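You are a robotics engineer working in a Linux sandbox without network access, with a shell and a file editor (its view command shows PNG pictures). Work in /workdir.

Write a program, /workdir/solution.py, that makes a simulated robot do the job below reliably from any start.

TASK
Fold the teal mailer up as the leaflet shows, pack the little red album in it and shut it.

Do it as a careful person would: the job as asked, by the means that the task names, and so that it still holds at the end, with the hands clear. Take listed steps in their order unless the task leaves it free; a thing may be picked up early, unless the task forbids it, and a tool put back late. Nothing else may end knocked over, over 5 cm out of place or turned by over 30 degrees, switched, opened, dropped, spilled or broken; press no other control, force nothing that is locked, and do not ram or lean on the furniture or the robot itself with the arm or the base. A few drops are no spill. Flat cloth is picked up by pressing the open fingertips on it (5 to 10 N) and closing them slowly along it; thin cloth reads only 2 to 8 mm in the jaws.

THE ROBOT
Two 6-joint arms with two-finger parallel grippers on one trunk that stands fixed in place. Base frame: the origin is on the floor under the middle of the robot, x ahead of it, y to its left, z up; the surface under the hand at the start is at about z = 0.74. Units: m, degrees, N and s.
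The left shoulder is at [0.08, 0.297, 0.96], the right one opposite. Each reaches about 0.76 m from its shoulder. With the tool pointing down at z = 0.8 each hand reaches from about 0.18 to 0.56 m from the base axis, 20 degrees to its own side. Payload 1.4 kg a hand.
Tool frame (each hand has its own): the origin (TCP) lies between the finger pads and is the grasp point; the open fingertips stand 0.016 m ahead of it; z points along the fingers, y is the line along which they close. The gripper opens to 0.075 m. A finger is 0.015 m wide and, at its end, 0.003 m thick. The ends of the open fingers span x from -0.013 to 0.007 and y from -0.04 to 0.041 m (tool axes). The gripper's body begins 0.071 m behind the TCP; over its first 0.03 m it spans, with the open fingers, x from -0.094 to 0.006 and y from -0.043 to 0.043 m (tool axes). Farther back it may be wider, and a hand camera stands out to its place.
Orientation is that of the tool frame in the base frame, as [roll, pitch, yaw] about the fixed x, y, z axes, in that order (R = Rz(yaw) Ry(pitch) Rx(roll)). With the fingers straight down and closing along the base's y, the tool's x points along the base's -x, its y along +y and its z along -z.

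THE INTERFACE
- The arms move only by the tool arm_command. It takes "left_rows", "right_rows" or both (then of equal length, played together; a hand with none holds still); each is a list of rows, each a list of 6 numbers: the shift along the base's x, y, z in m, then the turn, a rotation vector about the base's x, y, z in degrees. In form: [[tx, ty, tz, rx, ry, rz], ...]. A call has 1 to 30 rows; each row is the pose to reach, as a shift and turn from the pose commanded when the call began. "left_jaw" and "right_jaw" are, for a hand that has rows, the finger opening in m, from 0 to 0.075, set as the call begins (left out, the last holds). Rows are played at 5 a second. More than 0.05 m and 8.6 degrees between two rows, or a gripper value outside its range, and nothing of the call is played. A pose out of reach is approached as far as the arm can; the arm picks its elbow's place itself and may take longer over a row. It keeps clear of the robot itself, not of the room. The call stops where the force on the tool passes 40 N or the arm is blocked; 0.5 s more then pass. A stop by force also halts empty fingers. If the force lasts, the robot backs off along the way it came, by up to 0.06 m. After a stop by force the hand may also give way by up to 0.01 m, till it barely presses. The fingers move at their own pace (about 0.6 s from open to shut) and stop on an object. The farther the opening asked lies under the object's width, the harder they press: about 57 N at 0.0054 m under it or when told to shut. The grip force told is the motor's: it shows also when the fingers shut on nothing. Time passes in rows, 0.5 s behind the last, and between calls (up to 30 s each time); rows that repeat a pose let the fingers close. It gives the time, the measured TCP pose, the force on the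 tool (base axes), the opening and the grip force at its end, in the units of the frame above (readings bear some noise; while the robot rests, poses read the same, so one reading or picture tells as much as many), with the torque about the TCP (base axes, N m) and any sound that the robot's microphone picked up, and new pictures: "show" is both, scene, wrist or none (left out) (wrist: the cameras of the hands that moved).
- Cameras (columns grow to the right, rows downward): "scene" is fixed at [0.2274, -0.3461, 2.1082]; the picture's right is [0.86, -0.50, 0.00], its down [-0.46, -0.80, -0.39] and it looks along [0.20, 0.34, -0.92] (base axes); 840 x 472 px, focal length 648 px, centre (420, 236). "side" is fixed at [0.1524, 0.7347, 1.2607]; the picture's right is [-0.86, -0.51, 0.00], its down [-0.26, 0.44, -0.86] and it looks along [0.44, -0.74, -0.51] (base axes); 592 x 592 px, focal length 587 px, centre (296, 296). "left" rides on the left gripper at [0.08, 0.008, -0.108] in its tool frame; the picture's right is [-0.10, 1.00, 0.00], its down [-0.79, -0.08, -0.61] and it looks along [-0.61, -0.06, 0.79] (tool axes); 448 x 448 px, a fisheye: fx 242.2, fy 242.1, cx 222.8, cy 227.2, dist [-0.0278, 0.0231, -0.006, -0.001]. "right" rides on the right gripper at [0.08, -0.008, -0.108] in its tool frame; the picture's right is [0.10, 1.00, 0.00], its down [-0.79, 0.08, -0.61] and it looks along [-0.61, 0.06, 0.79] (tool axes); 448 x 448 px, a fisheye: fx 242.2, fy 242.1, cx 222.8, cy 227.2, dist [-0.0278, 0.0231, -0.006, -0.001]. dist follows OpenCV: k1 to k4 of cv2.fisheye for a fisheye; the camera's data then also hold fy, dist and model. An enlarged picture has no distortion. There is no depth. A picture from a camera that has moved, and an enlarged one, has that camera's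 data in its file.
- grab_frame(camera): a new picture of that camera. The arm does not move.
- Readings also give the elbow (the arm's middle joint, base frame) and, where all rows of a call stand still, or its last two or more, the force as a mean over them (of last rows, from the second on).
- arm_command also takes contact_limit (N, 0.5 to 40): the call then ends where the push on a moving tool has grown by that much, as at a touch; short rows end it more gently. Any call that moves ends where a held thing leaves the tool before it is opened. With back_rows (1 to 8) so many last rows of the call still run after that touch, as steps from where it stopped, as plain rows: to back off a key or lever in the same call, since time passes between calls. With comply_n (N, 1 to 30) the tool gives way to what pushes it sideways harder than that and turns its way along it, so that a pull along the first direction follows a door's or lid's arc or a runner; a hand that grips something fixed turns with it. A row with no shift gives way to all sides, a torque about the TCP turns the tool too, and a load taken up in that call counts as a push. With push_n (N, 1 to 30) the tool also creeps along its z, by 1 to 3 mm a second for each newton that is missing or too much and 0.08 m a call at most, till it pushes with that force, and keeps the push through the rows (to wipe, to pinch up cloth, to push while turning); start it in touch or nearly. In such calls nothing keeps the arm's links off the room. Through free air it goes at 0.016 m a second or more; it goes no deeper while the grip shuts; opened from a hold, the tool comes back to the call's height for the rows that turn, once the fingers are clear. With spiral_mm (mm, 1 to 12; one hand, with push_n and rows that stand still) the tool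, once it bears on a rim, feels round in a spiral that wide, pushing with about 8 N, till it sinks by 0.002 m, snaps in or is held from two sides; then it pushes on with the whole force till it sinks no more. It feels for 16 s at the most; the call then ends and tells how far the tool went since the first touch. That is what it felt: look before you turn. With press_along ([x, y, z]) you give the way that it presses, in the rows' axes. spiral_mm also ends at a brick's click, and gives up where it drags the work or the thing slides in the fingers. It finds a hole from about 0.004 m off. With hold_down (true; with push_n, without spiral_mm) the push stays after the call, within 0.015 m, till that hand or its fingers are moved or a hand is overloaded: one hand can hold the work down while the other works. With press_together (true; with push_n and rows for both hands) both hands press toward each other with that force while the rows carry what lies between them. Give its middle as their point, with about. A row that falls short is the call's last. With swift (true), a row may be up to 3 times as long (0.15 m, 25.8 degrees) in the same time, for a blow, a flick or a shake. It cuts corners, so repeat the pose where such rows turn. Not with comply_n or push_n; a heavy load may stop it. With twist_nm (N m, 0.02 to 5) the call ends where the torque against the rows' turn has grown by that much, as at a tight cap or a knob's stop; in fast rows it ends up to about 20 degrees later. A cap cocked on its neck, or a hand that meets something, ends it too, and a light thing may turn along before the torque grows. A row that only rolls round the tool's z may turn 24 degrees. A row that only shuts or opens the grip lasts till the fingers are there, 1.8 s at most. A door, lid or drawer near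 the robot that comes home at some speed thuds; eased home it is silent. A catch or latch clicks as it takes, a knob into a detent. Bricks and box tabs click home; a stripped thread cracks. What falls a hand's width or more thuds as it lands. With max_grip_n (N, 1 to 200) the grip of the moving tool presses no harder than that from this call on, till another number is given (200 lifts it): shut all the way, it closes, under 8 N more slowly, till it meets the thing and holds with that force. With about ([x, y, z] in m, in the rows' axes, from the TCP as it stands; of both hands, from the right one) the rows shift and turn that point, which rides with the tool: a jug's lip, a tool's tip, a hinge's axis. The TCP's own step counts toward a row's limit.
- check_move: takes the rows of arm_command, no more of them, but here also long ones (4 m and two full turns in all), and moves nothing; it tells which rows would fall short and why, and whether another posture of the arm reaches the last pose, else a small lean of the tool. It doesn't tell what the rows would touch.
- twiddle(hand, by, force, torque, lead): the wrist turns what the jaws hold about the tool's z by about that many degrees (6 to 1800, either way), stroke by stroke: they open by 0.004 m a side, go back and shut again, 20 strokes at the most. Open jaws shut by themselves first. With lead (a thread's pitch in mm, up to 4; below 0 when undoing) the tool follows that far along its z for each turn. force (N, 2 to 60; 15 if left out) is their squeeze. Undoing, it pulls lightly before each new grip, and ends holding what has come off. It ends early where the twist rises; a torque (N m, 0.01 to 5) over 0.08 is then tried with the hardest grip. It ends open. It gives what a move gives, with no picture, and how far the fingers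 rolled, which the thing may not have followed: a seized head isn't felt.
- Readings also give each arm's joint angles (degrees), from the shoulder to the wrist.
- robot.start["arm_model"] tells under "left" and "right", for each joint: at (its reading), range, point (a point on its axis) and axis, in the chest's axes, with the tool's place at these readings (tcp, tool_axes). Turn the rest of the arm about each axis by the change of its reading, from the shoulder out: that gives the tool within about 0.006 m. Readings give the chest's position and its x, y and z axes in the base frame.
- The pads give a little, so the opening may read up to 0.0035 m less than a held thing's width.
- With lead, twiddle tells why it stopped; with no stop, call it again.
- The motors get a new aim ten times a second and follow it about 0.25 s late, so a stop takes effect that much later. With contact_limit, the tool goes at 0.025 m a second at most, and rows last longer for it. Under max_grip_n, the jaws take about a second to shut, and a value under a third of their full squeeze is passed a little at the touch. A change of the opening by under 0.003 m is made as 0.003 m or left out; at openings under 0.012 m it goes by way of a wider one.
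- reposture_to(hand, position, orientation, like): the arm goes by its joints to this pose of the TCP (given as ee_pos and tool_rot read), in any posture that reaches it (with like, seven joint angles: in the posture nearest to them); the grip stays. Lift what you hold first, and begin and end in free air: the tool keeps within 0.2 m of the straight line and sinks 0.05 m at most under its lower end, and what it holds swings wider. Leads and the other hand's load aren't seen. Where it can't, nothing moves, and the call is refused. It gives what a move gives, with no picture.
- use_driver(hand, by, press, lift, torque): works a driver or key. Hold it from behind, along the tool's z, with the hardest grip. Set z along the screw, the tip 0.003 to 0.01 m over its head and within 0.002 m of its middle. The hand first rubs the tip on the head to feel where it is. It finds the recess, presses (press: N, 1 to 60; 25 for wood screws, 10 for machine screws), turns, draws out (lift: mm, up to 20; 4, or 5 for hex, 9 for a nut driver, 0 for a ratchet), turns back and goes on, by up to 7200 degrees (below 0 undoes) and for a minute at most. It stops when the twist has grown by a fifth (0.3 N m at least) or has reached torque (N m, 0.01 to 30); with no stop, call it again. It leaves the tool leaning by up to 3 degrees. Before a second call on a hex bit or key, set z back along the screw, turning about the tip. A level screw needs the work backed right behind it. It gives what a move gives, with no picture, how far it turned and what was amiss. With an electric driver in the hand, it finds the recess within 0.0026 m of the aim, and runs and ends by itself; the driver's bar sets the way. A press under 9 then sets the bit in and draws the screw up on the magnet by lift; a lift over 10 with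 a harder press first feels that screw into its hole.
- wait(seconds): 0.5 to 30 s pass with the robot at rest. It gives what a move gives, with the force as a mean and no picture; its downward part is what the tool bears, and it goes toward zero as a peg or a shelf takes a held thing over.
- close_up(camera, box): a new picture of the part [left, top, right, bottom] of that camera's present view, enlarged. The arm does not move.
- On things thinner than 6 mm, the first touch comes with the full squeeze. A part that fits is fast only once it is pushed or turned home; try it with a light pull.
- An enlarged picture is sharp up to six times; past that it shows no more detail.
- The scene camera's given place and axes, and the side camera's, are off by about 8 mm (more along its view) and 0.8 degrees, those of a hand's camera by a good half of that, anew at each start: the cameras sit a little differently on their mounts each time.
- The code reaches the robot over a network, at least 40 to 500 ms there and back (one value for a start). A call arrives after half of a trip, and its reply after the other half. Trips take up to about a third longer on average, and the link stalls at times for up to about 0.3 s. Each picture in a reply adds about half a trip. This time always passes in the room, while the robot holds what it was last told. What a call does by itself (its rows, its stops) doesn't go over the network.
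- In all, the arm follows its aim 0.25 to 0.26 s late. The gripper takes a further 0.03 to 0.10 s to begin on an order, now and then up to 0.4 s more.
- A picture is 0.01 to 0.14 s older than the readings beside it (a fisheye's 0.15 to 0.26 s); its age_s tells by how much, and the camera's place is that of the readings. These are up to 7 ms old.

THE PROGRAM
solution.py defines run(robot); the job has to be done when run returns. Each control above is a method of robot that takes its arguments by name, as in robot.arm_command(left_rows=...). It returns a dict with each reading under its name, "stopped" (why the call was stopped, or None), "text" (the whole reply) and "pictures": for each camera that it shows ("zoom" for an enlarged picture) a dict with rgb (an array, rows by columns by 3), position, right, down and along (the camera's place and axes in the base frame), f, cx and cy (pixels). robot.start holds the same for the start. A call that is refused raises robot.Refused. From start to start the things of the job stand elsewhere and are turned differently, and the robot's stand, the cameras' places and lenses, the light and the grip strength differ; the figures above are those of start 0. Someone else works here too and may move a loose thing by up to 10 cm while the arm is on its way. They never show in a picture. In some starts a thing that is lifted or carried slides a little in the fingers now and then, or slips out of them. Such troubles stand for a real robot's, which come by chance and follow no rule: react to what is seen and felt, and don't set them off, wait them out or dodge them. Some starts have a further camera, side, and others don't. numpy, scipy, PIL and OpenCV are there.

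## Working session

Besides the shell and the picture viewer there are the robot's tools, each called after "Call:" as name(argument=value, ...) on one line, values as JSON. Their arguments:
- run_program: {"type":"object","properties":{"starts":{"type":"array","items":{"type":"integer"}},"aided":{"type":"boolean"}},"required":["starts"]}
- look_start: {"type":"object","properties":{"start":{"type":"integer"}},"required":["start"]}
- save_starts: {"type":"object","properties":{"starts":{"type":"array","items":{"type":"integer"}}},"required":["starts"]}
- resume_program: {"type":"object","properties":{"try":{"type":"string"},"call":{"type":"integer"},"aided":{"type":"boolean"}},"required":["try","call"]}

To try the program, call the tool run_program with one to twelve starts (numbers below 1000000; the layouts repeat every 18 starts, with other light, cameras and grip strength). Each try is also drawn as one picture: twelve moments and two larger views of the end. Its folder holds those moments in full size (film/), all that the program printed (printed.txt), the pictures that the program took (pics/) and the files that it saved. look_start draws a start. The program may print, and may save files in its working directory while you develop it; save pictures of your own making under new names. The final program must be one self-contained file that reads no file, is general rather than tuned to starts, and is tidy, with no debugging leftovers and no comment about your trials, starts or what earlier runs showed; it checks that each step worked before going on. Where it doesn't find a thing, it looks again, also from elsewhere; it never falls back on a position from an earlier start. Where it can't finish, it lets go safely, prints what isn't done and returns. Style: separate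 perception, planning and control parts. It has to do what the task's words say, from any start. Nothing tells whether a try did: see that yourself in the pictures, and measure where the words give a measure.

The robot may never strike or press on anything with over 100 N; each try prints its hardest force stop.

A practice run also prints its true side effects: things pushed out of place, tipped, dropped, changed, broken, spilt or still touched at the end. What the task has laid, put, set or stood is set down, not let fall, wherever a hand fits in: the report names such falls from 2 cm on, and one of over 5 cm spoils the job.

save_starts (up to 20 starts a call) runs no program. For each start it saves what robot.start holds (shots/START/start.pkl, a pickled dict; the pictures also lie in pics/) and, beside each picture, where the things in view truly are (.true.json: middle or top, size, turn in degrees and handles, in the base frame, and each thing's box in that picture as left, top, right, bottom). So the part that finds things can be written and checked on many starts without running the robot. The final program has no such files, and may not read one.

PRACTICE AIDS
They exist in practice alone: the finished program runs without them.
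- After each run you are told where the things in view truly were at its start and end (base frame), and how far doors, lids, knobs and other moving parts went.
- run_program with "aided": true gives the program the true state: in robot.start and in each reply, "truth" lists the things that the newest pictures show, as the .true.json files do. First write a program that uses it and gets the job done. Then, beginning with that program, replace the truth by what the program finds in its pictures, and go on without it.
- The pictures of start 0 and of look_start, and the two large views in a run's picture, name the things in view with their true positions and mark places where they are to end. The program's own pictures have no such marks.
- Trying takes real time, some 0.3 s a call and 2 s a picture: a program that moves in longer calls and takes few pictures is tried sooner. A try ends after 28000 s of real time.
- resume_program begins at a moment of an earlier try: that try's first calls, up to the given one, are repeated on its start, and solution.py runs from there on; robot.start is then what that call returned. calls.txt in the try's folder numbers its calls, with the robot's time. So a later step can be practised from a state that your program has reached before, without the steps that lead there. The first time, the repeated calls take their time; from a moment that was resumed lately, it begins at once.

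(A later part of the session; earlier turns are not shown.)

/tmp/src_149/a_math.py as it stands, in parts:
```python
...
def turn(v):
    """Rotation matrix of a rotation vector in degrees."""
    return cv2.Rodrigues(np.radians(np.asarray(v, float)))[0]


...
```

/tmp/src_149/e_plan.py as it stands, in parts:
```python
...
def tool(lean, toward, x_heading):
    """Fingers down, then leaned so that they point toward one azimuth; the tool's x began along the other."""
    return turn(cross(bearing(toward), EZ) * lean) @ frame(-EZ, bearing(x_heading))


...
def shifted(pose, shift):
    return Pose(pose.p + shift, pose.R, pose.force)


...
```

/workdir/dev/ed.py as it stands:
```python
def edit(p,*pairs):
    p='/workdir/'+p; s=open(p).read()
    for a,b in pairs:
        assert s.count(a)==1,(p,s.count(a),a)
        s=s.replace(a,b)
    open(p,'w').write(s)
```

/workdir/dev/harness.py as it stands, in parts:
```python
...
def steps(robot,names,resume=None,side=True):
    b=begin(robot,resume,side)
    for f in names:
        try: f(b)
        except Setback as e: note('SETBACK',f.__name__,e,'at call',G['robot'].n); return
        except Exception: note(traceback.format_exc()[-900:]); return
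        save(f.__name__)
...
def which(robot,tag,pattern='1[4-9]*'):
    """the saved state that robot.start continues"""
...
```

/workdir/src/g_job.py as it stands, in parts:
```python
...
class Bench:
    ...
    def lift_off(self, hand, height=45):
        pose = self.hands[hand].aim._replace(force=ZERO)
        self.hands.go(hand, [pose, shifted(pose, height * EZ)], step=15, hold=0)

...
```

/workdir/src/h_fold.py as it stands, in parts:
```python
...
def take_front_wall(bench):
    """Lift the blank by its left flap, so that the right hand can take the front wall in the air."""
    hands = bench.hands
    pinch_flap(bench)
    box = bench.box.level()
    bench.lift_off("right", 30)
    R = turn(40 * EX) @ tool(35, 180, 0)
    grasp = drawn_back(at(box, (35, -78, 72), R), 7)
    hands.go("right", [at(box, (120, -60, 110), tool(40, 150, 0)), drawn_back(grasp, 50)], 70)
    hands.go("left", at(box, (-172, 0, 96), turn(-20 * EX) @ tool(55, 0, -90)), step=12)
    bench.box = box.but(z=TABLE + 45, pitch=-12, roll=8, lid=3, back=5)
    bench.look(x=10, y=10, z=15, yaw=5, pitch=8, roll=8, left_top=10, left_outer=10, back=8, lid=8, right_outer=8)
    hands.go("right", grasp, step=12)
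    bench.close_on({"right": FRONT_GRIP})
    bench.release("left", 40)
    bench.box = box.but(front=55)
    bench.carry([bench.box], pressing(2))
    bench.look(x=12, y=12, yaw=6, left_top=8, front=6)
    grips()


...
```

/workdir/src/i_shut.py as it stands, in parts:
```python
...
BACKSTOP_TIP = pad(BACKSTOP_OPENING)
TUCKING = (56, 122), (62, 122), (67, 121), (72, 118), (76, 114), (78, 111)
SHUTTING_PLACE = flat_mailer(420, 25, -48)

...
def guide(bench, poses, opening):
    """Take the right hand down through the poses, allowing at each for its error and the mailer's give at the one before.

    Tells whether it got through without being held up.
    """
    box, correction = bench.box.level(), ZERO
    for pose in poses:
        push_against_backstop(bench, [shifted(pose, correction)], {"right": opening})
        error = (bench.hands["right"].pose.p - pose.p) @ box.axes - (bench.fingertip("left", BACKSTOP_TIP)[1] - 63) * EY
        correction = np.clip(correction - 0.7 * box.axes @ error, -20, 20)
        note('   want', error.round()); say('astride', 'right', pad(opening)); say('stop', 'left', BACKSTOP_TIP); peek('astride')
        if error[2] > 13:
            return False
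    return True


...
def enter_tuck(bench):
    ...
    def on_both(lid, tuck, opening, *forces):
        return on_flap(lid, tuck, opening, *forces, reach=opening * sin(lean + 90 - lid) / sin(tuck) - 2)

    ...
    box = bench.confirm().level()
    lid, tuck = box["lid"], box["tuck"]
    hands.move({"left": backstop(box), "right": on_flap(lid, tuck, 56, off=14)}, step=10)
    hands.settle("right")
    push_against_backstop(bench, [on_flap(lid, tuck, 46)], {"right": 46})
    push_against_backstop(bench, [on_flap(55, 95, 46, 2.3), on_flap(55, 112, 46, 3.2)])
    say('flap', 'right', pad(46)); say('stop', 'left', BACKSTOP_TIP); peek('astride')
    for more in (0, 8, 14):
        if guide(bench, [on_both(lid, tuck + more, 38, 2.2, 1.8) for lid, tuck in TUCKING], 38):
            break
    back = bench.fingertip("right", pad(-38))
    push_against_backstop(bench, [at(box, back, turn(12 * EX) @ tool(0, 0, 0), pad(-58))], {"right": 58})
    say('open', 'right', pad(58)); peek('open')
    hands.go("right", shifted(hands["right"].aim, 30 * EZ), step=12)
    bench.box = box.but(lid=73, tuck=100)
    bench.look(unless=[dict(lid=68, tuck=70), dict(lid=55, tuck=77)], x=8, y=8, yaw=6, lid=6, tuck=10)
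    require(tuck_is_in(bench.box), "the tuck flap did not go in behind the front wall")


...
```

```bash
cd /workdir; python - <<'EOF'
import sys; sys.path.insert(0,'dev')
from ed import edit
edit('src/i_shut.py',
('if error[2] > 13:','if error[2] > 8.5:'),
('''TUCKING = (56, 122), (62, 122), (67, 121), (72, 118), (76, 114), (78, 111)
''','''TUCKING = (56, 121, 2.2), (62, 121, 2.2), (67, 120, 2.2), (72, 115, 1.8), (77, 109, 1), (78, 107, 1), (78, 107, 1)
'''),
('[on_both(lid, tuck + more, 38, 2.2, 1.8) for lid, tuck in TUCKING]','[on_both(lid, tuck + more, 38, push, 1.8) for lid, tuck, push in TUCKING]'),
('[at(box, back, turn(12 * EX) @ tool(0, 0, 0), pad(-58))]','[at(box, back, turn(10 * EX) @ tool(0, 0, 0), pad(-58), -2 * EZ)]'),
('''hands.go("right", shifted(hands["right"].aim, 30 * EZ), step=12)
    bench.box = box.but(lid=73''','''bench.lift_off("right", 30)
    bench.box = box.but(lid=73'''),
)
EOF
cat > solution.py <<'EOF'
import sys; sys.path.insert(0,'/workdir/dev')
from harness import *
def run(robot):
    r=which(robot,'bend_tuck','159*')
    if r[1]==618: i_shut.TUCKING=[(l,t-8,f) for l,t,f in TUCKING]
    steps(robot,[lower_tuck_edge,overfold_tuck,enter_tuck],resume=r)
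EOF
cat > dev/w.sh <<'EOF'
for r in /workdir/runs/$1*; do echo $r; sed -n '/=== \(overfold_tuck\|single\) done/,/=== enter_tuck/p' $r/notes.txt | grep -E "want|(astride|open) r|peek (astride|open)|SETB|look" | sed -E 's/.*want /w/; s/.*(astride|open) r (\[[^]]*\]) e=\[[^]]*\] (F=\[[^]]*\]).*/\2\3/; s/.*(peek|look).* (l=[0-9]+).* (t=[0-9]+).*/\2 \3;/; s/.*(peek|look).* (t=[0-9]+).* (l=[0-9]+).*/\3 \2;/; s/ +/ /g; s/\. / /g; s/\.\]/]/' | tr '\n' ' ' | tr ';' '\n' | tail -n +2; echo; done
EOF
```

```text
(no output)
```

Call:
resume_program(try="159_start424", call=618, aided=true)

```text
start 424: the program ran to its end; ended at 1118 s after 64 calls; force stops 0; side effects: none; picture: runs/170_start424/film.png
truly, at the start (base frame, m): teal mailer middle [0.318, 0.116, 0.741], turned -26.0 degrees; little red album middle [0.571, -0.074, 0.751], turned 17.0 degrees; teal mailer inside top [0.32, 0.12, 0.743], turned -26.0 degrees; teal mailer left lid wing middle [0.304, 0.314, 0.741], turned to 0.0 degrees (shut 90.0, open 0.0); teal mailer lid middle [0.394, 0.268, 0.741], turned to -0.0 degrees (shut 90.0, open 0.0); teal mailer back wall middle [0.356, 0.193, 0.741], turned to -0.0 degrees (shut 90.0, open 0.0); teal mailer tuck flap middle [0.429, 0.34, 0.741], turned to -0.0 degrees (shut 90.0, open 0.0); teal mailer left back ear middle [0.252, 0.243, 0.741], turned to 0.0 degrees (shut 90.0, open 0.0); teal mailer right lid wing middle [0.485, 0.224, 0.741], turned to 0.0 degrees (shut 90.0, open 0.0); teal mailer left outer wall middle [0.211, 0.17, 0.741], turned to -0.0 degrees (shut 90.0, open 0.0); teal mailer right back ear middle [0.459, 0.14, 0.741], turned to 0.0 degrees (shut 90.0, open 0.0); teal mailer left wall top middle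 [0.184, 0.183, 0.741], turned to 0.0 degrees (shut 90.0, open 0.0); teal mailer left inner wall middle [0.158, 0.196, 0.741], turned to 0.0 degrees (shut 90.0, open 0.0); teal mailer right outer wall middle [0.426, 0.063, 0.741], turned to -0.0 degrees (shut 90.0, open 0.0); teal mailer front wall middle [0.28, 0.04, 0.741], turned to 0.0 degrees (shut 90.0, open 0.0); teal mailer left front ear middle [0.177, 0.092, 0.741], turned to -0.0 degrees (shut 90.0, open 0.0)
truly, at the end (base frame, m): teal mailer middle [0.432, 0.022, 0.741], turned -49.0 degrees; teal mailer back wall middle [0.476, 0.061, 0.768], turned to 90.5 degrees (shut 90.0, open 0.0); teal mailer tuck flap middle [0.392, -0.013, 0.804], turned to 100.9 degrees (shut 90.0, open 0.0); teal mailer lid middle [0.435, 0.025, 0.811], turned to 72.8 degrees (shut 90.0, open 0.0); teal mailer front wall middle [0.388, -0.017, 0.768], turned to 90.1 degrees (shut 90.0, open 0.0); teal mailer left back ear middle [0.397, 0.112, 0.767], turned to 89.5 degrees (shut 90.0, open 0.0); teal mailer left lid wing middle [0.375, 0.082, 0.793], turned to 88.2 degrees (shut 90.0, open 0.0); teal mailer left wall top middle [0.372, 0.09, 0.795], turned to 85.9 degrees (shut 90.0, open 0.0); teal mailer left inner wall middle [0.375, 0.087, 0.769], turned to 93.3 degrees (shut 90.0, open 0.0); teal mailer right lid wing middle [0.484, -0.042, 0.793], turned to 88.2 degrees (shut 90.0, open 0.0); teal mailer left outer wall middle [0.37, 0.092, 0.768], turned to 89.5 degrees (shut 90.0, open 0.0); teal mailer right wall top middle [0.492, -0.045, 0.794], turned to 91.0 degrees (shut 90.0, open 0.0); teal mailer right inner wall middle [0.49, -0.042, 0.768], turned to 88.2 degrees (shut 90.0, open 0.0); teal mailer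 right outer wall middle [0.494, -0.048, 0.768], turned to 89.5 degrees (shut 90.0, open 0.0); mailer leaflet middle [0.692, 0.454, 0.873], turned -45.0 degrees
truly, parts that move: teal mailer left lid wing turns from 90 (shut) to 0 (open) degrees: 0 at the start, 0 to 88.3 on the way, 88.2 at the end; teal mailer lid turns from 90 (shut) to 0 (open) degrees: -0 at the start, -0 to 76.9 on the way, 72.8 at the end; teal mailer back wall turns from 90 (shut) to 0 (open) degrees: -0 at the start, -0 to 91.4 on the way, 90.5 at the end; teal mailer tuck flap turns from 90 (shut) to 0 (open) degrees: -0 at the start, -0 to 126.5 on the way, 100.9 at the end; teal mailer left back ear turns from 90 (shut) to 0 (open) degrees: 0 at the start, 0 to 89.5 on the way, 89.5 at the end; teal mailer right lid wing turns from 90 (shut) to 0 (open) degrees: 0 at the start, 0 to 88.2 on the way, 88.2 at the end; teal mailer left outer wall turns from 90 (shut) to 0 (open) degrees: -0 at the start, -0 to 89.5 on the way, 89.5 at the end; teal mailer right back ear turns from 90 (shut) to 0 (open) degrees: 0 at the start, 0 to 0 on the way, 0 at the end
```

Call:
resume_program(try="159_start416", call=584, aided=true)

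```text
start 416: the program ran to its end; ended at 1099 s after 67 calls; force stops 0; side effects: none; picture: runs/171_start416/film.png
truly, at the start (base frame, m): teal mailer middle [0.348, 0.107, 0.741], turned -29.0 degrees; little red album middle [0.642, -0.091, 0.751], turned -81.0 degrees; teal mailer inside top [0.35, 0.111, 0.743], turned -29.0 degrees; teal mailer back wall middle [0.389, 0.182, 0.741], turned to -0.0 degrees (shut 90.0, open 0.0); teal mailer left back ear middle [0.286, 0.236, 0.741], turned to 0.0 degrees (shut 90.0, open 0.0); teal mailer left outer wall middle [0.243, 0.164, 0.741], turned to -0.0 degrees (shut 90.0, open 0.0); teal mailer lid middle [0.429, 0.256, 0.741], turned to -0.0 degrees (shut 90.0, open 0.0); teal mailer left lid wing middle [0.341, 0.306, 0.741], turned to 0.0 degrees (shut 90.0, open 0.0); teal mailer left wall top middle [0.216, 0.179, 0.741], turned to 0.0 degrees (shut 90.0, open 0.0); teal mailer left inner wall middle [0.191, 0.193, 0.741], turned to 0.0 degrees (shut 90.0, open 0.0); teal mailer right back ear middle [0.49, 0.126, 0.741], turned to 0.0 degrees (shut 90.0, open 0.0); teal mailer front wall middle [0.307, 0.032, 0.741], turned to 0.0 degrees (shut 90.0, open 0.0); teal mailer left front ear middle [0.206, 0.088, 0.741], turned to -0.0 degrees (shut 90.0, open 0.0); teal mailer right lid wing middle [0.519, 0.209, 0.741], turned to 0.0 degrees (shut 90.0, open 0.0); teal mailer right outer wall middle [0.453, 0.05, 0.741], turned to -0.0 degrees (shut 90.0, open 0.0); teal mailer tuck flap middle [0.467, 0.327, 0.741], turned to -0.0 degrees (shut 90.0, open 0.0)
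truly, at the end (base frame, m): teal mailer middle [0.42, 0.018, 0.741], turned -49.0 degrees; teal mailer back wall middle [0.464, 0.056, 0.768], turned to 91.1 degrees (shut 90.0, open 0.0); teal mailer tuck flap middle [0.379, -0.018, 0.803], turned to 101.5 degrees (shut 90.0, open 0.0); teal mailer lid middle [0.422, 0.02, 0.81], turned to 73.1 degrees (shut 90.0, open 0.0); teal mailer front wall middle [0.375, -0.021, 0.768], turned to 90.3 degrees (shut 90.0, open 0.0); teal mailer left back ear middle [0.385, 0.107, 0.766], turned to 89.5 degrees (shut 90.0, open 0.0); teal mailer left lid wing middle [0.363, 0.078, 0.792], turned to 88.2 degrees (shut 90.0, open 0.0); teal mailer left wall top middle [0.361, 0.086, 0.794], turned to 91.5 degrees (shut 90.0, open 0.0); teal mailer left inner wall middle [0.363, 0.083, 0.768], turned to 87.8 degrees (shut 90.0, open 0.0); teal mailer right lid wing middle [0.471, -0.047, 0.792], turned to 88.2 degrees (shut 90.0, open 0.0); teal mailer left outer wall middle [0.359, 0.088, 0.768], turned to 89.5 degrees (shut 90.0, open 0.0); teal mailer right wall top middle [0.479, -0.05, 0.794], turned to 92.5 degrees (shut 90.0, open 0.0); teal mailer right inner wall middle [0.477, -0.047, 0.768], turned to 86.7 degrees (shut 90.0, open 0.0); teal mailer right outer wall middle [0.481, -0.053, 0.768], turned to 89.5 degrees (shut 90.0, open 0.0); mailer leaflet middle [0.703, 0.446, 0.873], turned -44.0 degrees
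truly, parts that move: teal mailer back wall turns from 90 (shut) to 0 (open) degrees: -0 at the start, -0 to 91.4 on the way, 91.1 at the end; teal mailer left back ear turns from 90 (shut) to 0 (open) degrees: 0 at the start, 0 to 89.5 on the way, 89.5 at the end; teal mailer left outer wall turns from 90 (shut) to 0 (open) degrees: -0 at the start, -0 to 89.5 on the way, 89.5 at the end; teal mailer lid turns from 90 (shut) to 0 (open) degrees: -0 at the start, -0 to 76.6 on the way, 73.1 at the end; teal mailer left lid wing turns from 90 (shut) to 0 (open) degrees: 0 at the start, 0 to 88.3 on the way, 88.2 at the end; teal mailer left wall top turns from 90 (shut) to 0 (open) degrees: 0 at the start, 0 to 91.5 on the way, 91.5 at the end; teal mailer left inner wall turns from 90 (shut) to 0 (open) degrees: 0 at the start, 0 to 87.8 on the way, 87.8 at the end; teal mailer right back ear turns from 90 (shut) to 0 (open) degrees: 0 at the start, 0 to 0 on the way, 0 at the end
```

```bash
cd /workdir; bash dev/w.sh 170; bash dev/w.sh 171
```

```text
/workdir/runs/170_start424
 l=52 t=108
 w[ 1 -3 -1] [ 2 -44 84]F=[0 2 0] l=56 t=101
 w[ 1 -3 0] [ 1 -46 77]F=[ 0 -1 4] l=61 t=100
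 w[ 1 -1 -0] [ 2 -47 70]F=[ 1 -2 3] l=66 t=101
 w[1 2 2] [ 2 -46 65]F=[ 0 -1 2] l=68 t=102
 w[1 3 3] [ 1 -48 60]F=[ 1 -1 4] l=72 t=101
 w[1 3 2] [ 2 -49 58]F=[2 3 0] l=73 t=101
 w[1 3 2] [ 2 -49 57]F=[1 3 0] l=73 t=101
 [ 0 -68 63]F=[ 0 -2 1] l=73 t=101
 l=73 t=101
 
/workdir/runs/171_start416
 l=52 t=117
 w[ 0 -4 -3] [ 0 -42 79]F=[ 0 -5 3] l=58 t=121
 w[-0 -1 2] [ 0 -40 76]F=[ 0 -2 5] l=60 t=122
 w[-1 2 3] [ -1 -40 70]F=[ 1 -2 6] l=64 t=125
 w[0 5 3] [ 0 -41 65]F=[1 1 1] l=67 t=125
 w[-0 5 3] [ 0 -44 59]F=[0 1 2] l=71 t=124
 w[-0 5 2] [ -1 -45 57]F=[-1 4 2] l=72 t=124
 w[-0 4 1] [ -1 -47 56]F=[0 3 1] l=73 t=123
 [ -4 -63 60]F=[ 1 -1 1] l=73 t=102
 l=73 t=102
 
```

```bash
cd /workdir && python dev/build.py && wc -l solution.py && python -m pyflakes solution.py 2>&1 | head -20; cp solution.py /tmp/solution_172.py; sed -n 1,200p solution.py
```

```text
2106 lines; longest 154 ; unused: []
2106 solution.py
python3.13: No module named pyflakes
"""Folds a mailer box from its flat blank, packs an album in it and shuts it.

Lengths are in millimetres, angles in degrees and forces in newtons.

The parts, each of which uses only those before it:
    models       the mailer, the album and the arms
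    perception   finds the things, the crease angles and the arms' errors in pictures
    planning     poses, grips and ways
    control      moves the arms and takes pictures
    the job      its steps, each with its check, and the retries
"""

import re
from collections import namedtuple
from contextlib import suppress
from functools import partial

import cv2
import numpy as np
from scipy.optimize import least_squares
from scipy.spatial import cKDTree
from scipy.spatial.transform import Rotation

EX, EY, EZ = np.eye(3)
ZERO = np.zeros(3)
TABLE = 740.0


class Setback(Exception):
    """A step did not work out."""


class Halt(Setback):
    """A move ended early, but without a knock."""


def require(condition, complaint):
    if not condition:
        raise Setback(complaint)


def cos(deg):
    return np.cos(np.radians(deg))


def sin(deg):
    return np.sin(np.radians(deg))


def vec(*values):
    return np.array(values, float)


def norm(v):
    return float(np.sqrt(np.dot(v, v)))


def unit(v):
    return np.asarray(v, float) / norm(v)


def cross(a, b):
    return vec(a[1] * b[2] - a[2] * b[1], a[2] * b[0] - a[0] * b[2], a[0] * b[1] - a[1] * b[0])


def azimuth(v):
    return np.degrees(np.arctan2(v[1], v[0]))


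def bearing(deg):
    return vec(cos(deg), sin(deg), 0)


def wrap(deg, period=360):
    return (deg + period / 2) % period - period / 2


def turn(v):
    """Rotation matrix of a rotation vector in degrees."""
    return cv2.Rodrigues(np.radians(np.asarray(v, float)))[0]


def turn_of(R):
    return Rotation.from_matrix(R).as_rotvec(degrees=True)


def frame(z, x_hint):
    z = unit(z)
    x = unit(x_hint - z * (z @ x_hint))
    return np.array([x, cross(z, x), z]).T


# ----------------------------------------------------------------------------------------------------
# Models
# ----------------------------------------------------------------------------------------------------

CARD = 3.0


def arc(cx, cy, radius, start, end, n=6):
    return [(cx + radius * cos(a), cy + radius * sin(a)) for a in np.linspace(start, end, n)]


def blank():
    """Panels of the flat blank: parent, a point of the crease, the way out from it, outline."""
    panels = {
        "base": (None, None, None, [(-93.2, -59), (93.2, -59), (93.2, 59), (-93.2, 59)]),
        "front": ("base", (0, -59), -EY, [(-90, -59), (-90, -111.3), *arc(0, -111.3, 10, 180, 0), (90, -111.3), (90, -59)]),
        "back": ("base", (0, 59), EY, [(-90, 59), (90, 59), (90, 112.3), (-90, 112.3)]),
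        "lid": ("back", (0, 112.3), EY, [(-82, 112.3), (82, 112.3), (82, 226.7), (-82, 226.7)]),
        "tuck": ("lid", (0, 226.7), EY, [(-77.5, 226.7), (77.5, 226.7), *arc(57.5, 253, 20, 0, 90), *arc(-57.5, 253, 20, 90, 180)]),
    }
    ear = [(89.9, 61.5), (141, 61.5), (145, 65), (145, 93), (120, 108), (89.9, 109.5)]
    inner = [(153.1, 56), (204.5, 53)]
    halves = {
        "front ear": ("front", 89.9, [(x, -y) for x, y in ear]),
        "back ear": ("back", 89.9, ear),
        "wing": ("lid", 82, [(82, 115), (95, 119.5), (110, 135), (126, 165), (126, 204), (82, 219)]),
        "outer": ("base", 93.2, [(93.2, -59.5), (146.4, -59.5), (146.4, 59.5), (93.2, 59.5)]),
        "top": ("outer", 146.4, [(146.4, -56.3), (153.1, -56.3), (153.1, 56.3), (146.4, 56.3)]),
        "inner": ("top", 153.1, inner + [(x, -y) for x, y in inner[::-1]]),
    }
    for side, k in (("left", -1), ("right", 1)):
        for name, (parent, crease, outline) in halves.items():
            parent = parent if parent in panels else f"{side} {parent}"
            panels[f"{side} {name}"] = (parent, (k * crease, 0), k * EX, [(k * x, y) for x, y in outline])
    return panels


PANELS = blank()
HINGES = list(PANELS)[1:]
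POSE = ["x", "y", "z", "yaw", "pitch", "roll"]


def paint_blank():
    """Panel number of each square millimetre of the flat blank, -1 beside it."""
    image = np.full((500, 500), -1, "i2")
    for i, (*_, outline) in enumerate(PANELS.values()):
        cv2.fillPoly(image, [np.round((np.array(outline) + BLANK_ORIGIN) * 8).astype("i4")], i, shift=3)
    return image


BLANK_ORIGIN = vec(250, 170)
BLANK = paint_blank()


def panel_at(points):
    cell = np.clip(np.nan_to_num(points[..., :2]) + BLANK_ORIGIN + 0.5, 0, 499).astype(int)
    return BLANK[cell[..., 1], cell[..., 0]]


class Rim:
    """Points along all outlines in the flat blank."""

    def __init__(self, step=4.0):
        rows = []
        for i, (*_, outline) in enumerate(PANELS.values()):
            corners = np.array(outline, float)
            if cv2.contourArea(corners.astype("f4"), True) < 0:
                corners = corners[::-1]
            for a, b in zip(corners, np.roll(corners, -1, 0)):
                n, d = int(np.ceil(norm(b - a) / step)), unit(b - a)
                rows += [(*(a + (b - a) * t / n), CARD / 2, d[1], -d[0], 0, i, t) for t in range(n)]
        rows = np.array(rows)
        self.point, self.normal, self.panel = rows[:, :3], rows[:, 3:6], rows[:, 6].astype(int)
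        self.corner = rows[:, 7] == 0
        beyond = panel_at(self.point + 1.5 * self.normal)
        parent = np.array([-9] + [list(PANELS).index(PANELS[name][0]) for name in HINGES])
        self.cut = (beyond < 0) | ((parent[beyond] != self.panel) & (parent[self.panel] != beyond))


RIM = Rim()


class Mailer(dict):
    """Pose and crease angles. Own frame: origin under the base's middle, x to the right, y to the back."""

    def but(self, changes=(), **more):
        return Mailer({**self, **dict(changes), **more})

    def toward(self, other, share):
        return Mailer({name: value + (other[name] - value) * share for name, value in self.items()})

    def level(self):
        return self.but(z=TABLE, pitch=0, roll=0)

    def tipped(self, pivot, **angles):
        """With another pitch or roll, turned about a point of the base."""
        box = self.but(angles)
        return box.but(zip("xyz", self.origin + (self.axes - box.axes) @ pivot))

    @property
    def origin(self):
        return vec(self["x"], self["y"], self["z"])

    @property
    def axes(self):
        return turn(EZ * self["yaw"]) @ turn([self["pitch"], self["roll"], 0])

    def own(self, point):
```

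Call:
run_program(starts=[438,439,440,441,442,443,444,445,446,447,448,449])

```text
start 438: the program ran to its end; ended at 893 s after 588 calls; force stops 0; side effects: none; picture: runs/172_start438/film.png
truly, at the start (base frame, m): teal mailer middle [0.409, 0.111, 0.741], turned -58.0 degrees; little red album middle [0.742, -0.103, 0.751], turned 19.0 degrees; teal mailer inside top [0.413, 0.113, 0.743], turned -58.0 degrees; teal mailer left outer wall middle [0.347, 0.213, 0.741], turned to -0.0 degrees (shut 90.0, open 0.0); teal mailer left wall top middle [0.331, 0.239, 0.741], turned to 0.0 degrees (shut 90.0, open 0.0); teal mailer left front ear middle [0.277, 0.166, 0.741], turned to -0.0 degrees (shut 90.0, open 0.0); teal mailer left inner wall middle [0.316, 0.264, 0.741], turned to 0.0 degrees (shut 90.0, open 0.0); teal mailer left back ear middle [0.421, 0.254, 0.741], turned to 0.0 degrees (shut 90.0, open 0.0); teal mailer front wall middle [0.337, 0.066, 0.741], turned to 0.0 degrees (shut 90.0, open 0.0); teal mailer back wall middle [0.482, 0.156, 0.741], turned to -0.0 degrees (shut 90.0, open 0.0); teal mailer left lid wing middle [0.502, 0.287, 0.741], turned to 0.0 degrees (shut 90.0, open 0.0); teal mailer lid middle [0.554, 0.199, 0.741], turned to -0.0 degrees (shut 90.0, open 0.0); teal mailer right outer wall middle [0.472, 0.009, 0.741], turned to -0.0 degrees (shut 90.0, open 0.0); teal mailer right front ear middle [0.398, -0.032, 0.741], turned to -0.0 degrees (shut 90.0, open 0.0); teal mailer right back ear middle [0.542, 0.056, 0.741], turned to 0.0 degrees (shut 90.0, open 0.0); teal mailer right wall top middle [0.488, -0.017, 0.741], turned to 0.0 degrees (shut 90.0, open 0.0)
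truly, at the end (base frame, m): teal mailer middle [0.431, 0.022, 0.741], turned -47.0 degrees; little red album middle [0.434, 0.017, 0.754], turned 44.0 degrees; teal mailer inside top [0.434, 0.024, 0.743], turned -47.0 degrees; teal mailer left wall top middle [0.369, 0.088, 0.795], turned to 88.7 degrees (shut 90.0, open 0.0); teal mailer left back ear middle [0.394, 0.11, 0.766], turned to 89.5 degrees (shut 90.0, open 0.0); teal mailer left outer wall middle [0.367, 0.09, 0.768], turned to 89.5 degrees (shut 90.0, open 0.0); teal mailer left inner wall middle [0.372, 0.085, 0.769], turned to 90.5 degrees (shut 90.0, open 0.0); teal mailer left lid wing middle [0.375, 0.082, 0.773], turned to 88.8 degrees (shut 90.0, open 0.0); teal mailer left front ear middle [0.345, 0.065, 0.767], turned to 89.5 degrees (shut 90.0, open 0.0); teal mailer right front ear middle [0.467, -0.067, 0.767], turned to 89.5 degrees (shut 90.0, open 0.0); teal mailer back wall middle [0.474, 0.061, 0.768], turned to 90.9 degrees (shut 90.0, open 0.0); teal mailer front wall middle [0.387, -0.018, 0.768], turned to 89.6 degrees (shut 90.0, open 0.0); teal mailer lid middle [0.431, 0.022, 0.792], turned to 91.4 degrees (shut 90.0, open 0.0); teal mailer tuck flap middle [0.389, -0.016, 0.767], turned to 88.0 degrees (shut 90.0, open 0.0); teal mailer right wall top middle [0.492, -0.045, 0.795], turned to 89.4 degrees (shut 90.0, open 0.0); teal mailer right outer wall middle [0.494, -0.047, 0.768], turned to 89.5 degrees (shut 90.0, open 0.0)
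truly, parts that move: teal mailer left outer wall turns from 90 (shut) to 0 (open) degrees: -0 at the start, -0 to 90.5 on the way, 89.5 at the end; teal mailer left wall top turns from 90 (shut) to 0 (open) degrees: 0 at the start, 0 to 91.4 on the way, 88.7 at the end; teal mailer left front ear turns from 90 (shut) to 0 (open) degrees: -0 at the start, -11.3 to 145.8 on the way, 89.5 at the end; teal mailer left inner wall turns from 90 (shut) to 0 (open) degrees: 0 at the start, -1.1 to 111 on the way, 90.5 at the end; teal mailer left back ear turns from 90 (shut) to 0 (open) degrees: 0 at the start, -10 to 150.6 on the way, 89.5 at the end; teal mailer front wall turns from 90 (shut) to 0 (open) degrees: 0 at the start, 0 to 140 on the way, 89.6 at the end; teal mailer back wall turns from 90 (shut) to 0 (open) degrees: -0 at the start, -0 to 92.3 on the way, 90.9 at the end; teal mailer left lid wing turns from 90 (shut) to 0 (open) degrees: 0 at the start, -4.2 to 94.8 on the way, 88.8 at the end

start 439: the program ran to its end; ended at 1096 s after 629 calls; force stops 0; side effects: none; picture: runs/172_start439/film.png
truly, at the start (base frame, m): teal mailer middle [0.348, 0.14, 0.741], turned -110.0 degrees; little red album middle [0.427, -0.145, 0.751], turned -20.0 degrees; teal mailer inside top [0.352, 0.139, 0.743], turned -110.0 degrees; teal mailer left wall top middle [0.4, 0.281, 0.741], turned to 0.0 degrees (shut 90.0, open 0.0); teal mailer left inner wall middle [0.41, 0.309, 0.741], turned to 0.0 degrees (shut 90.0, open 0.0); teal mailer left outer wall middle [0.39, 0.253, 0.741], turned to -0.0 degrees (shut 90.0, open 0.0); teal mailer left front ear middle [0.309, 0.278, 0.741], turned to -0.0 degrees (shut 90.0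, open 0.0); teal mailer left back ear middle [0.467, 0.22, 0.741], turned to 0.0 degrees (shut 90.0, open 0.0); teal mailer front wall middle [0.268, 0.17, 0.741], turned to 0.0 degrees (shut 90.0, open 0.0); teal mailer back wall middle [0.429, 0.111, 0.741], turned to -0.0 degrees (shut 90.0, open 0.0); teal mailer left lid wing middle [0.544, 0.177, 0.741], turned to 0.0 degrees (shut 90.0, open 0.0); teal mailer lid middle [0.508, 0.082, 0.741], turned to -0.0 degrees (shut 90.0, open 0.0); teal mailer right front ear middle [0.23, 0.06, 0.741], turned to -0.0 degrees (shut 90.0, open 0.0); teal mailer right outer wall middle [0.307, 0.028, 0.741], turned to -0.0 degrees (shut 90.0, open 0.0); teal mailer right back ear middle [0.388, 0.003, 0.741], turned to 0.0 degrees (shut 90.0, open 0.0); teal mailer right wall top middle [0.297, 0.0, 0.741], turned to 0.0 degrees (shut 90.0, open 0.0)
truly, at the end (base frame, m): teal mailer middle [0.416, 0.018, 0.741], turned -48.0 degrees; little red album middle [0.422, 0.012, 0.754], turned 42.0 degrees; teal mailer inside top [0.419, 0.021, 0.743], turned -48.0 degrees; teal mailer left wall top middle [0.356, 0.086, 0.794], turned to 91.0 degrees (shut 90.0, open 0.0); teal mailer left back ear middle [0.38, 0.107, 0.766], turned to 89.5 degrees (shut 90.0, open 0.0); teal mailer left outer wall middle [0.354, 0.088, 0.768], turned to 89.5 degrees (shut 90.0, open 0.0); teal mailer left inner wall middle [0.358, 0.083, 0.768], turned to 88.2 degrees (shut 90.0, open 0.0); teal mailer left lid wing middle [0.361, 0.08, 0.773], turned to 88.8 degrees (shut 90.0, open 0.0); teal mailer left front ear middle [0.331, 0.064, 0.767], turned to 89.5 degrees (shut 90.0, open 0.0); teal mailer right front ear middle [0.45,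 -0.071, 0.767], turned to 89.5 degrees (shut 90.0, open 0.0); teal mailer front wall middle [0.371, -0.021, 0.768], turned to 89.5 degrees (shut 90.0, open 0.0); teal mailer back wall middle [0.459, 0.057, 0.768], turned to 91.0 degrees (shut 90.0, open 0.0); teal mailer tuck flap middle [0.373, -0.019, 0.767], turned to 88.2 degrees (shut 90.0, open 0.0); teal mailer lid middle [0.416, 0.019, 0.792], turned to 91.3 degrees (shut 90.0, open 0.0); teal mailer right wall top middle [0.475, -0.049, 0.794], turned to 92.3 degrees (shut 90.0, open 0.0); teal mailer right outer wall middle [0.478, -0.052, 0.768], turned to 89.5 degrees (shut 90.0, open 0.0)
truly, parts that move: teal mailer left wall top turns from 90 (shut) to 0 (open) degrees: 0 at the start, 0 to 97.9 on the way, 91 at the end; teal mailer left inner wall turns from 90 (shut) to 0 (open) degrees: 0 at the start, -1.6 to 111.1 on the way, 88.2 at the end; teal mailer left outer wall turns from 90 (shut) to 0 (open) degrees: -0 at the start, -0 to 90.5 on the way, 89.5 at the end; teal mailer left front ear turns from 90 (shut) to 0 (open) degrees: -0 at the start, -11.7 to 143.3 on the way, 89.5 at the end; teal mailer left back ear turns from 90 (shut) to 0 (open) degrees: 0 at the start, -9.8 to 149.7 on the way, 89.5 at the end; teal mailer front wall turns from 90 (shut) to 0 (open) degrees: 0 at the start, 0 to 140.2 on the way, 89.5 at the end; teal mailer back wall turns from 90 (shut) to 0 (open) degrees: -0 at the start, -0 to 140.7 on the way, 91 at the end; teal mailer left lid wing turns from 90 (shut) to 0 (open) degrees: 0 at the start, -3.4 to 93.9 on the way, 88.8 at the end

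start 440: the program ran to its end; ended at 897 s after 597 calls; force stops 0; side effects: none; picture: runs/172_start440/film.png
truly, at the start (base frame, m): teal mailer middle [0.469, 0.113, 0.741], turned -73.0 degrees; little red album middle [0.653, -0.064, 0.751], turned -2.0 degrees; teal mailer inside top [0.473, 0.114, 0.743], turned -73.0 degrees; teal mailer left front ear middle [0.355, 0.2, 0.741], turned to -0.0 degrees (shut 90.0, open 0.0); teal mailer left outer wall middle [0.434, 0.228, 0.741], turned to -0.0 degrees (shut 90.0, open 0.0); teal mailer left wall top middle [0.426, 0.257, 0.741], turned to 0.0 degrees (shut 90.0, open 0.0); teal mailer left inner wall middle [0.417, 0.285, 0.741], turned to 0.0 degrees (shut 90.0, open 0.0); teal mailer front wall middle [0.388, 0.088, 0.741], turned to 0.0 degrees (shut 90.0, open 0.0); teal mailer left back ear middle [0.516, 0.248, 0.741], turned to 0.0 degrees (shut 90.0, open 0.0); teal mailer back wall middle [0.551, 0.138, 0.741], turned to -0.0 degrees (shut 90.0, open 0.0); teal mailer right front ear middle [0.422, -0.022, 0.741], turned to -0.0 degrees (shut 90.0, open 0.0); teal mailer right outer wall middle [0.504, -0.002, 0.741], turned to -0.0 degrees (shut 90.0, open 0.0); teal mailer left lid wing middle [0.604, 0.26, 0.741], turned to 0.0 degrees (shut 90.0, open 0.0); teal mailer right wall top middle [0.512, -0.03, 0.741], turned to 0.0 degrees (shut 90.0, open 0.0); teal mailer lid middle [0.631, 0.162, 0.741], turned to -0.0 degrees (shut 90.0, open 0.0); teal mailer right back ear middle [0.583, 0.027, 0.741], turned to 0.0 degrees (shut 90.0, open 0.0)
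truly, at the end (base frame, m): teal mailer middle [0.42, 0.024, 0.741], turned -48.0 degrees; little red album middle [0.424, 0.019, 0.754], turned 42.0 degrees; teal mailer inside top [0.423, 0.026, 0.743], turned -48.0 degrees; teal mailer left wall top middle [0.359, 0.09, 0.794], turned to 92.1 degrees (shut 90.0, open 0.0); teal mailer left back ear middle [0.384, 0.112, 0.766], turned to 89.5 degrees (shut 90.0, open 0.0); teal mailer left outer wall middle [0.357, 0.093, 0.768], turned to 89.5 degrees (shut 90.0, open 0.0); teal mailer left inner wall middle [0.362, 0.088, 0.768], turned to 87.2 degrees (shut 90.0, open 0.0); teal mailer left lid wing middle [0.365, 0.085, 0.773], turned to 88.8 degrees (shut 90.0, open 0.0); teal mailer left front ear middle [0.335, 0.068, 0.767], turned to 89.5 degrees (shut 90.0, open 0.0); teal mailer right front ear middle [0.456, -0.065, 0.767], turned to 89.5 degrees (shut 90.0, open 0.0); teal mailer back wall middle [0.463, 0.063, 0.768], turned to 90.9 degrees (shut 90.0, open 0.0); teal mailer front wall middle [0.376, -0.016, 0.768], turned to 89.6 degrees (shut 90.0, open 0.0); teal mailer lid middle [0.421, 0.024, 0.792], turned to 91.5 degrees (shut 90.0, open 0.0); teal mailer tuck flap middle [0.378, -0.014, 0.767], turned to 88.0 degrees (shut 90.0, open 0.0); teal mailer right wall top middle [0.481, -0.043, 0.794], turned to 92.9 degrees (shut 90.0, open 0.0); teal mailer right outer wall middle [0.483, -0.045, 0.768], turned to 89.5 degrees (shut 90.0, open 0.0)
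truly, parts that move: teal mailer left front ear turns from 90 (shut) to 0 (open) degrees: -0 at the start, -13.1 to 141.8 on the way, 89.5 at the end; teal mailer left outer wall turns from 90 (shut) to 0 (open) degrees: -0 at the start, -0.1 to 90.5 on the way, 89.5 at the end; teal mailer left wall top turns from 90 (shut) to 0 (open) degrees: 0 at the start, 0 to 94.8 on the way, 92.1 at the end; teal mailer left inner wall turns from 90 (shut) to 0 (open) degrees: 0 at the start, -1.3 to 111.7 on the way, 87.2 at the end; teal mailer front wall turns from 90 (shut) to 0 (open) degrees: 0 at the start, 0 to 140.9 on the way, 89.6 at the end; teal mailer left back ear turns from 90 (shut) to 0 (open) degrees: 0 at the start, -9.5 to 152.4 on the way, 89.5 at the end; teal mailer back wall turns from 90 (shut) to 0 (open) degrees: -0 at the start, -0 to 92.3 on the way, 90.9 at the end; teal mailer right front ear turns from 90 (shut) to 0 (open) degrees: -0 at the start, -13.1 to 138.1 on the way, 89.5 at the end

start 441: the program ran to its end; ended at 1019 s after 618 calls; force stops 0; side effects: none; picture: runs/172_start441/film.png
truly, at the start (base frame, m): teal mailer middle [0.33, 0.177, 0.741], turned -89.0 degrees; little red album middle [0.377, -0.146, 0.751], turned 106.0 degrees; teal mailer inside top [0.334, 0.177, 0.743], turned -89.0 degrees; teal mailer right inner wall middle [0.334, -0.003, 0.741], turned to 0.0 degrees (shut 90.0, open 0.0); teal mailer right wall top middle [0.333, 0.027, 0.741], turned to 0.0 degrees (shut 90.0, open 0.0); teal mailer right front ear middle [0.249, 0.059, 0.741], turned to -0.0 degrees (shut 90.0, open 0.0); teal mailer right outer wall middle [0.333, 0.057, 0.741], turned to -0.0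 degrees (shut 90.0, open 0.0); teal mailer left outer wall middle [0.328, 0.297, 0.741], turned to -0.0 degrees (shut 90.0, open 0.0); teal mailer left front ear middle [0.244, 0.291, 0.741], turned to -0.0 degrees (shut 90.0, open 0.0); teal mailer left wall top middle [0.327, 0.326, 0.741], turned to 0.0 degrees (shut 90.0, open 0.0); teal mailer front wall middle [0.245, 0.175, 0.741], turned to 0.0 degrees (shut 90.0, open 0.0); teal mailer left inner wall middle [0.326, 0.356, 0.741], turned to 0.0 degrees (shut 90.0, open 0.0); teal mailer right back ear middle [0.417, 0.063, 0.741], turned to 0.0 degrees (shut 90.0, open 0.0); teal mailer left back ear middle [0.412, 0.294, 0.741], turned to 0.0 degrees (shut 90.0, open 0.0); teal mailer back wall middle [0.416, 0.178, 0.741], turned to -0.0 degrees (shut 90.0, open 0.0); teal mailer left lid wing middle [0.499, 0.281, 0.741], turned to 0.0 degrees (shut 90.0, open 0.0)
truly, at the end (base frame, m): teal mailer middle [0.413, 0.018, 0.741], turned -48.0 degrees; little red album middle [0.416, 0.014, 0.754], turned -139.0 degrees; teal mailer inside top [0.416, 0.021, 0.743], turned -48.0 degrees; teal mailer left wall top middle [0.353, 0.085, 0.794], turned to 92.0 degrees (shut 90.0, open 0.0); teal mailer left back ear middle [0.377, 0.107, 0.766], turned to 89.5 degrees (shut 90.0, open 0.0); teal mailer left outer wall middle [0.351, 0.088, 0.768], turned to 89.5 degrees (shut 90.0, open 0.0); teal mailer left inner wall middle [0.355, 0.083, 0.768], turned to 87.2 degrees (shut 90.0, open 0.0); teal mailer left lid wing middle [0.358, 0.079, 0.773], turned to 88.8 degrees (shut 90.0, open 0.0); teal mailer left front ear middle [0.328, 0.063, 0.767], turned to 89.5 degrees (shut 90.0, open 0.0); teal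 mailer right front ear middle [0.448, -0.072, 0.767], turned to 89.5 degrees (shut 90.0, open 0.0); teal mailer front wall middle [0.368, -0.021, 0.768], turned to 89.5 degrees (shut 90.0, open 0.0); teal mailer tuck flap middle [0.371, -0.019, 0.767], turned to 88.2 degrees (shut 90.0, open 0.0); teal mailer back wall middle [0.456, 0.057, 0.768], turned to 91.0 degrees (shut 90.0, open 0.0); teal mailer right wall top middle [0.472, -0.05, 0.794], turned to 92.6 degrees (shut 90.0, open 0.0); teal mailer lid middle [0.413, 0.018, 0.792], turned to 91.3 degrees (shut 90.0, open 0.0); teal mailer right outer wall middle [0.475, -0.052, 0.768], turned to 89.5 degrees (shut 90.0, open 0.0)
truly, parts that move: teal mailer right inner wall turns from 90 (shut) to 0 (open) degrees: 0 at the start, 0 to 107.8 on the way, 86.6 at the end; teal mailer right wall top turns from 90 (shut) to 0 (open) degrees: 0 at the start, 0 to 99.5 on the way, 92.6 at the end; teal mailer right front ear turns from 90 (shut) to 0 (open) degrees: -0 at the start, -12.3 to 142.5 on the way, 89.5 at the end; teal mailer right outer wall turns from 90 (shut) to 0 (open) degrees: -0 at the start, -0.7 to 90.5 on the way, 89.5 at the end; teal mailer left outer wall turns from 90 (shut) to 0 (open) degrees: -0 at the start, -0 to 90.5 on the way, 89.5 at the end; teal mailer left front ear turns from 90 (shut) to 0 (open) degrees: -0 at the start, -12.3 to 146.9 on the way, 89.5 at the end; teal mailer left wall top turns from 90 (shut) to 0 (open) degrees: 0 at the start, 0 to 95.6 on the way, 92 at the end; teal mailer front wall turns from 90 (shut) to 0 (open) degrees: 0 at the start, 0 to 140.5 on the way, 89.5 at the end

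start 442: the program ran to its end; ended at 1070 s after 644 calls; force stops 0; side effects: none; picture: runs/172_start442/film.png
truly, at the start (base frame, m): teal mailer middle [0.318, 0.116, 0.741], turned -26.0 degrees; little red album middle [0.571, -0.074, 0.751], turned 17.0 degrees; teal mailer inside top [0.32, 0.12, 0.743], turned -26.0 degrees; teal mailer lid middle [0.394, 0.268, 0.741], turned to -0.0 degrees (shut 90.0, open 0.0); teal mailer left lid wing middle [0.304, 0.314, 0.741], turned to 0.0 degrees (shut 90.0, open 0.0); teal mailer back wall middle [0.356, 0.193, 0.741], turned to -0.0 degrees (shut 90.0, open 0.0); teal mailer tuck flap middle [0.429, 0.34, 0.741], turned to -0.0 degrees (shut 90.0, open 0.0); teal mailer left back ear middle [0.252, 0.243, 0.741], turned to 0.0 degrees (shut 90.0, open 0.0); teal mailer right lid wing middle [0.485, 0.224, 0.741], turned to 0.0 degrees (shut 90.0, open 0.0); teal mailer right back ear middle [0.459, 0.14, 0.741], turned to 0.0 degrees (shut 90.0, open 0.0); teal mailer left outer wall middle [0.211, 0.17, 0.741], turned to -0.0 degrees (shut 90.0, open 0.0); teal mailer left wall top middle [0.184, 0.183, 0.741], turned to 0.0 degrees (shut 90.0, open 0.0); teal mailer left inner wall middle [0.158, 0.196, 0.741], turned to 0.0 degrees (shut 90.0, open 0.0); teal mailer right outer wall middle [0.426, 0.063, 0.741], turned to -0.0 degrees (shut 90.0, open 0.0); teal mailer right wall top middle [0.452, 0.05, 0.741], turned to 0.0 degrees (shut 90.0, open 0.0); teal mailer front wall middle [0.28, 0.04, 0.741], turned to 0.0 degrees (shut 90.0, open 0.0)
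truly, at the end (base frame, m): teal mailer middle [0.43, 0.022, 0.741], turned -49.0 degrees; little red album middle [0.436, 0.015, 0.754], turned 41.0 degrees; teal mailer inside top [0.433, 0.025, 0.743], turned -49.0 degrees; teal mailer left wall top middle [0.371, 0.09, 0.795], turned to 86.0 degrees (shut 90.0, open 0.0); teal mailer left back ear middle [0.396, 0.112, 0.766], turned to 89.5 degrees (shut 90.0, open 0.0); teal mailer left outer wall middle [0.369, 0.093, 0.768], turned to 89.5 degrees (shut 90.0, open 0.0); teal mailer left inner wall middle [0.373, 0.087, 0.769], turned to 93.3 degrees (shut 90.0, open 0.0); teal mailer left lid wing middle [0.376, 0.084, 0.773], turned to 88.8 degrees (shut 90.0, open 0.0); teal mailer left front ear middle [0.346, 0.068, 0.767], turned to 89.5 degrees (shut 90.0, open 0.0); teal mailer right front ear middle [0.465, -0.067, 0.767], turned to 89.5 degrees (shut 90.0, open 0.0); teal mailer back wall middle [0.474, 0.061, 0.768], turned to 90.9 degrees (shut 90.0, open 0.0); teal mailer lid middle [0.431, 0.023, 0.792], turned to 91.4 degrees (shut 90.0, open 0.0); mailer leaflet middle [0.692, 0.454, 0.873], turned -45.0 degrees; teal mailer front wall middle [0.386, -0.017, 0.768], turned to 89.6 degrees (shut 90.0, open 0.0); teal mailer tuck flap middle [0.388, -0.015, 0.767], turned to 88.0 degrees (shut 90.0, open 0.0); teal mailer right wall top middle [0.49, -0.046, 0.794], turned to 93.1 degrees (shut 90.0, open 0.0)
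truly, parts that move: teal mailer lid turns from 90 (shut) to 0 (open) degrees: -0 at the start, -0.4 to 91.5 on the way, 91.4 at the end; teal mailer left lid wing turns from 90 (shut) to 0 (open) degrees: 0 at the start, -3.8 to 95.8 on the way, 88.8 at the end; teal mailer back wall turns from 90 (shut) to 0 (open) degrees: -0 at the start, -0 to 92.3 on the way, 90.9 at the end; teal mailer tuck flap turns from 90 (shut) to 0 (open) degrees: -0 at the start, -14.7 to 131.9 on the way, 88 at the end; teal mailer left back ear turns from 90 (shut) to 0 (open) degrees: 0 at the start, -8.3 to 156.2 on the way, 89.5 at the end; teal mailer right lid wing turns from 90 (shut) to 0 (open) degrees: 0 at the start, -3.4 to 94.7 on the way, 88.8 at the end; teal mailer right back ear turns from 90 (shut) to 0 (open) degrees: 0 at the start, -1.2 to 134.8 on the way, 89.5 at the end; teal mailer left outer wall turns from 90 (shut) to 0 (open) degrees: -0 at the start, -0 to 90.5 on the way, 89.5 at the end

start 443: the program ran to its end; ended at 1048 s after 593 calls; force stops 0; side effects: none; picture: runs/172_start443/film.png
truly, at the start (base frame, m): teal mailer middle [0.435, 0.196, 0.741], turned -66.0 degrees; little red album middle [0.438, -0.213, 0.751], turned -110.0 degrees; teal mailer inside top [0.439, 0.198, 0.743], turned -66.0 degrees; teal mailer left wall top middle [0.373, 0.332, 0.741], turned to 0.0 degrees (shut 90.0, open 0.0); teal mailer left outer wall middle [0.386, 0.305, 0.741], turned to -0.0 degrees (shut 90.0, open 0.0); teal mailer left inner wall middle [0.361, 0.359, 0.741], turned to 0.0 degrees (shut 90.0, open 0.0); teal mailer left front ear middle [0.311, 0.267, 0.741], turned to -0.0 degrees (shut 90.0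, open 0.0); teal mailer left back ear middle [0.464, 0.336, 0.741], turned to 0.0 degrees (shut 90.0, open 0.0); teal mailer right front ear middle [0.407, 0.056, 0.741], turned to -0.0 degrees (shut 90.0, open 0.0); teal mailer front wall middle [0.358, 0.161, 0.741], turned to 0.0 degrees (shut 90.0, open 0.0); teal mailer back wall middle [0.513, 0.231, 0.741], turned to -0.0 degrees (shut 90.0, open 0.0); teal mailer left lid wing middle [0.549, 0.359, 0.741], turned to 0.0 degrees (shut 90.0, open 0.0); teal mailer right inner wall middle [0.509, 0.033, 0.741], turned to 0.0 degrees (shut 90.0, open 0.0); teal mailer lid middle [0.59, 0.266, 0.741], turned to -0.0 degrees (shut 90.0, open 0.0); teal mailer right wall top middle [0.497, 0.059, 0.741], turned to 0.0 degrees (shut 90.0, open 0.0); teal mailer right outer wall middle [0.485, 0.087, 0.741], turned to -0.0 degrees (shut 90.0, open 0.0)
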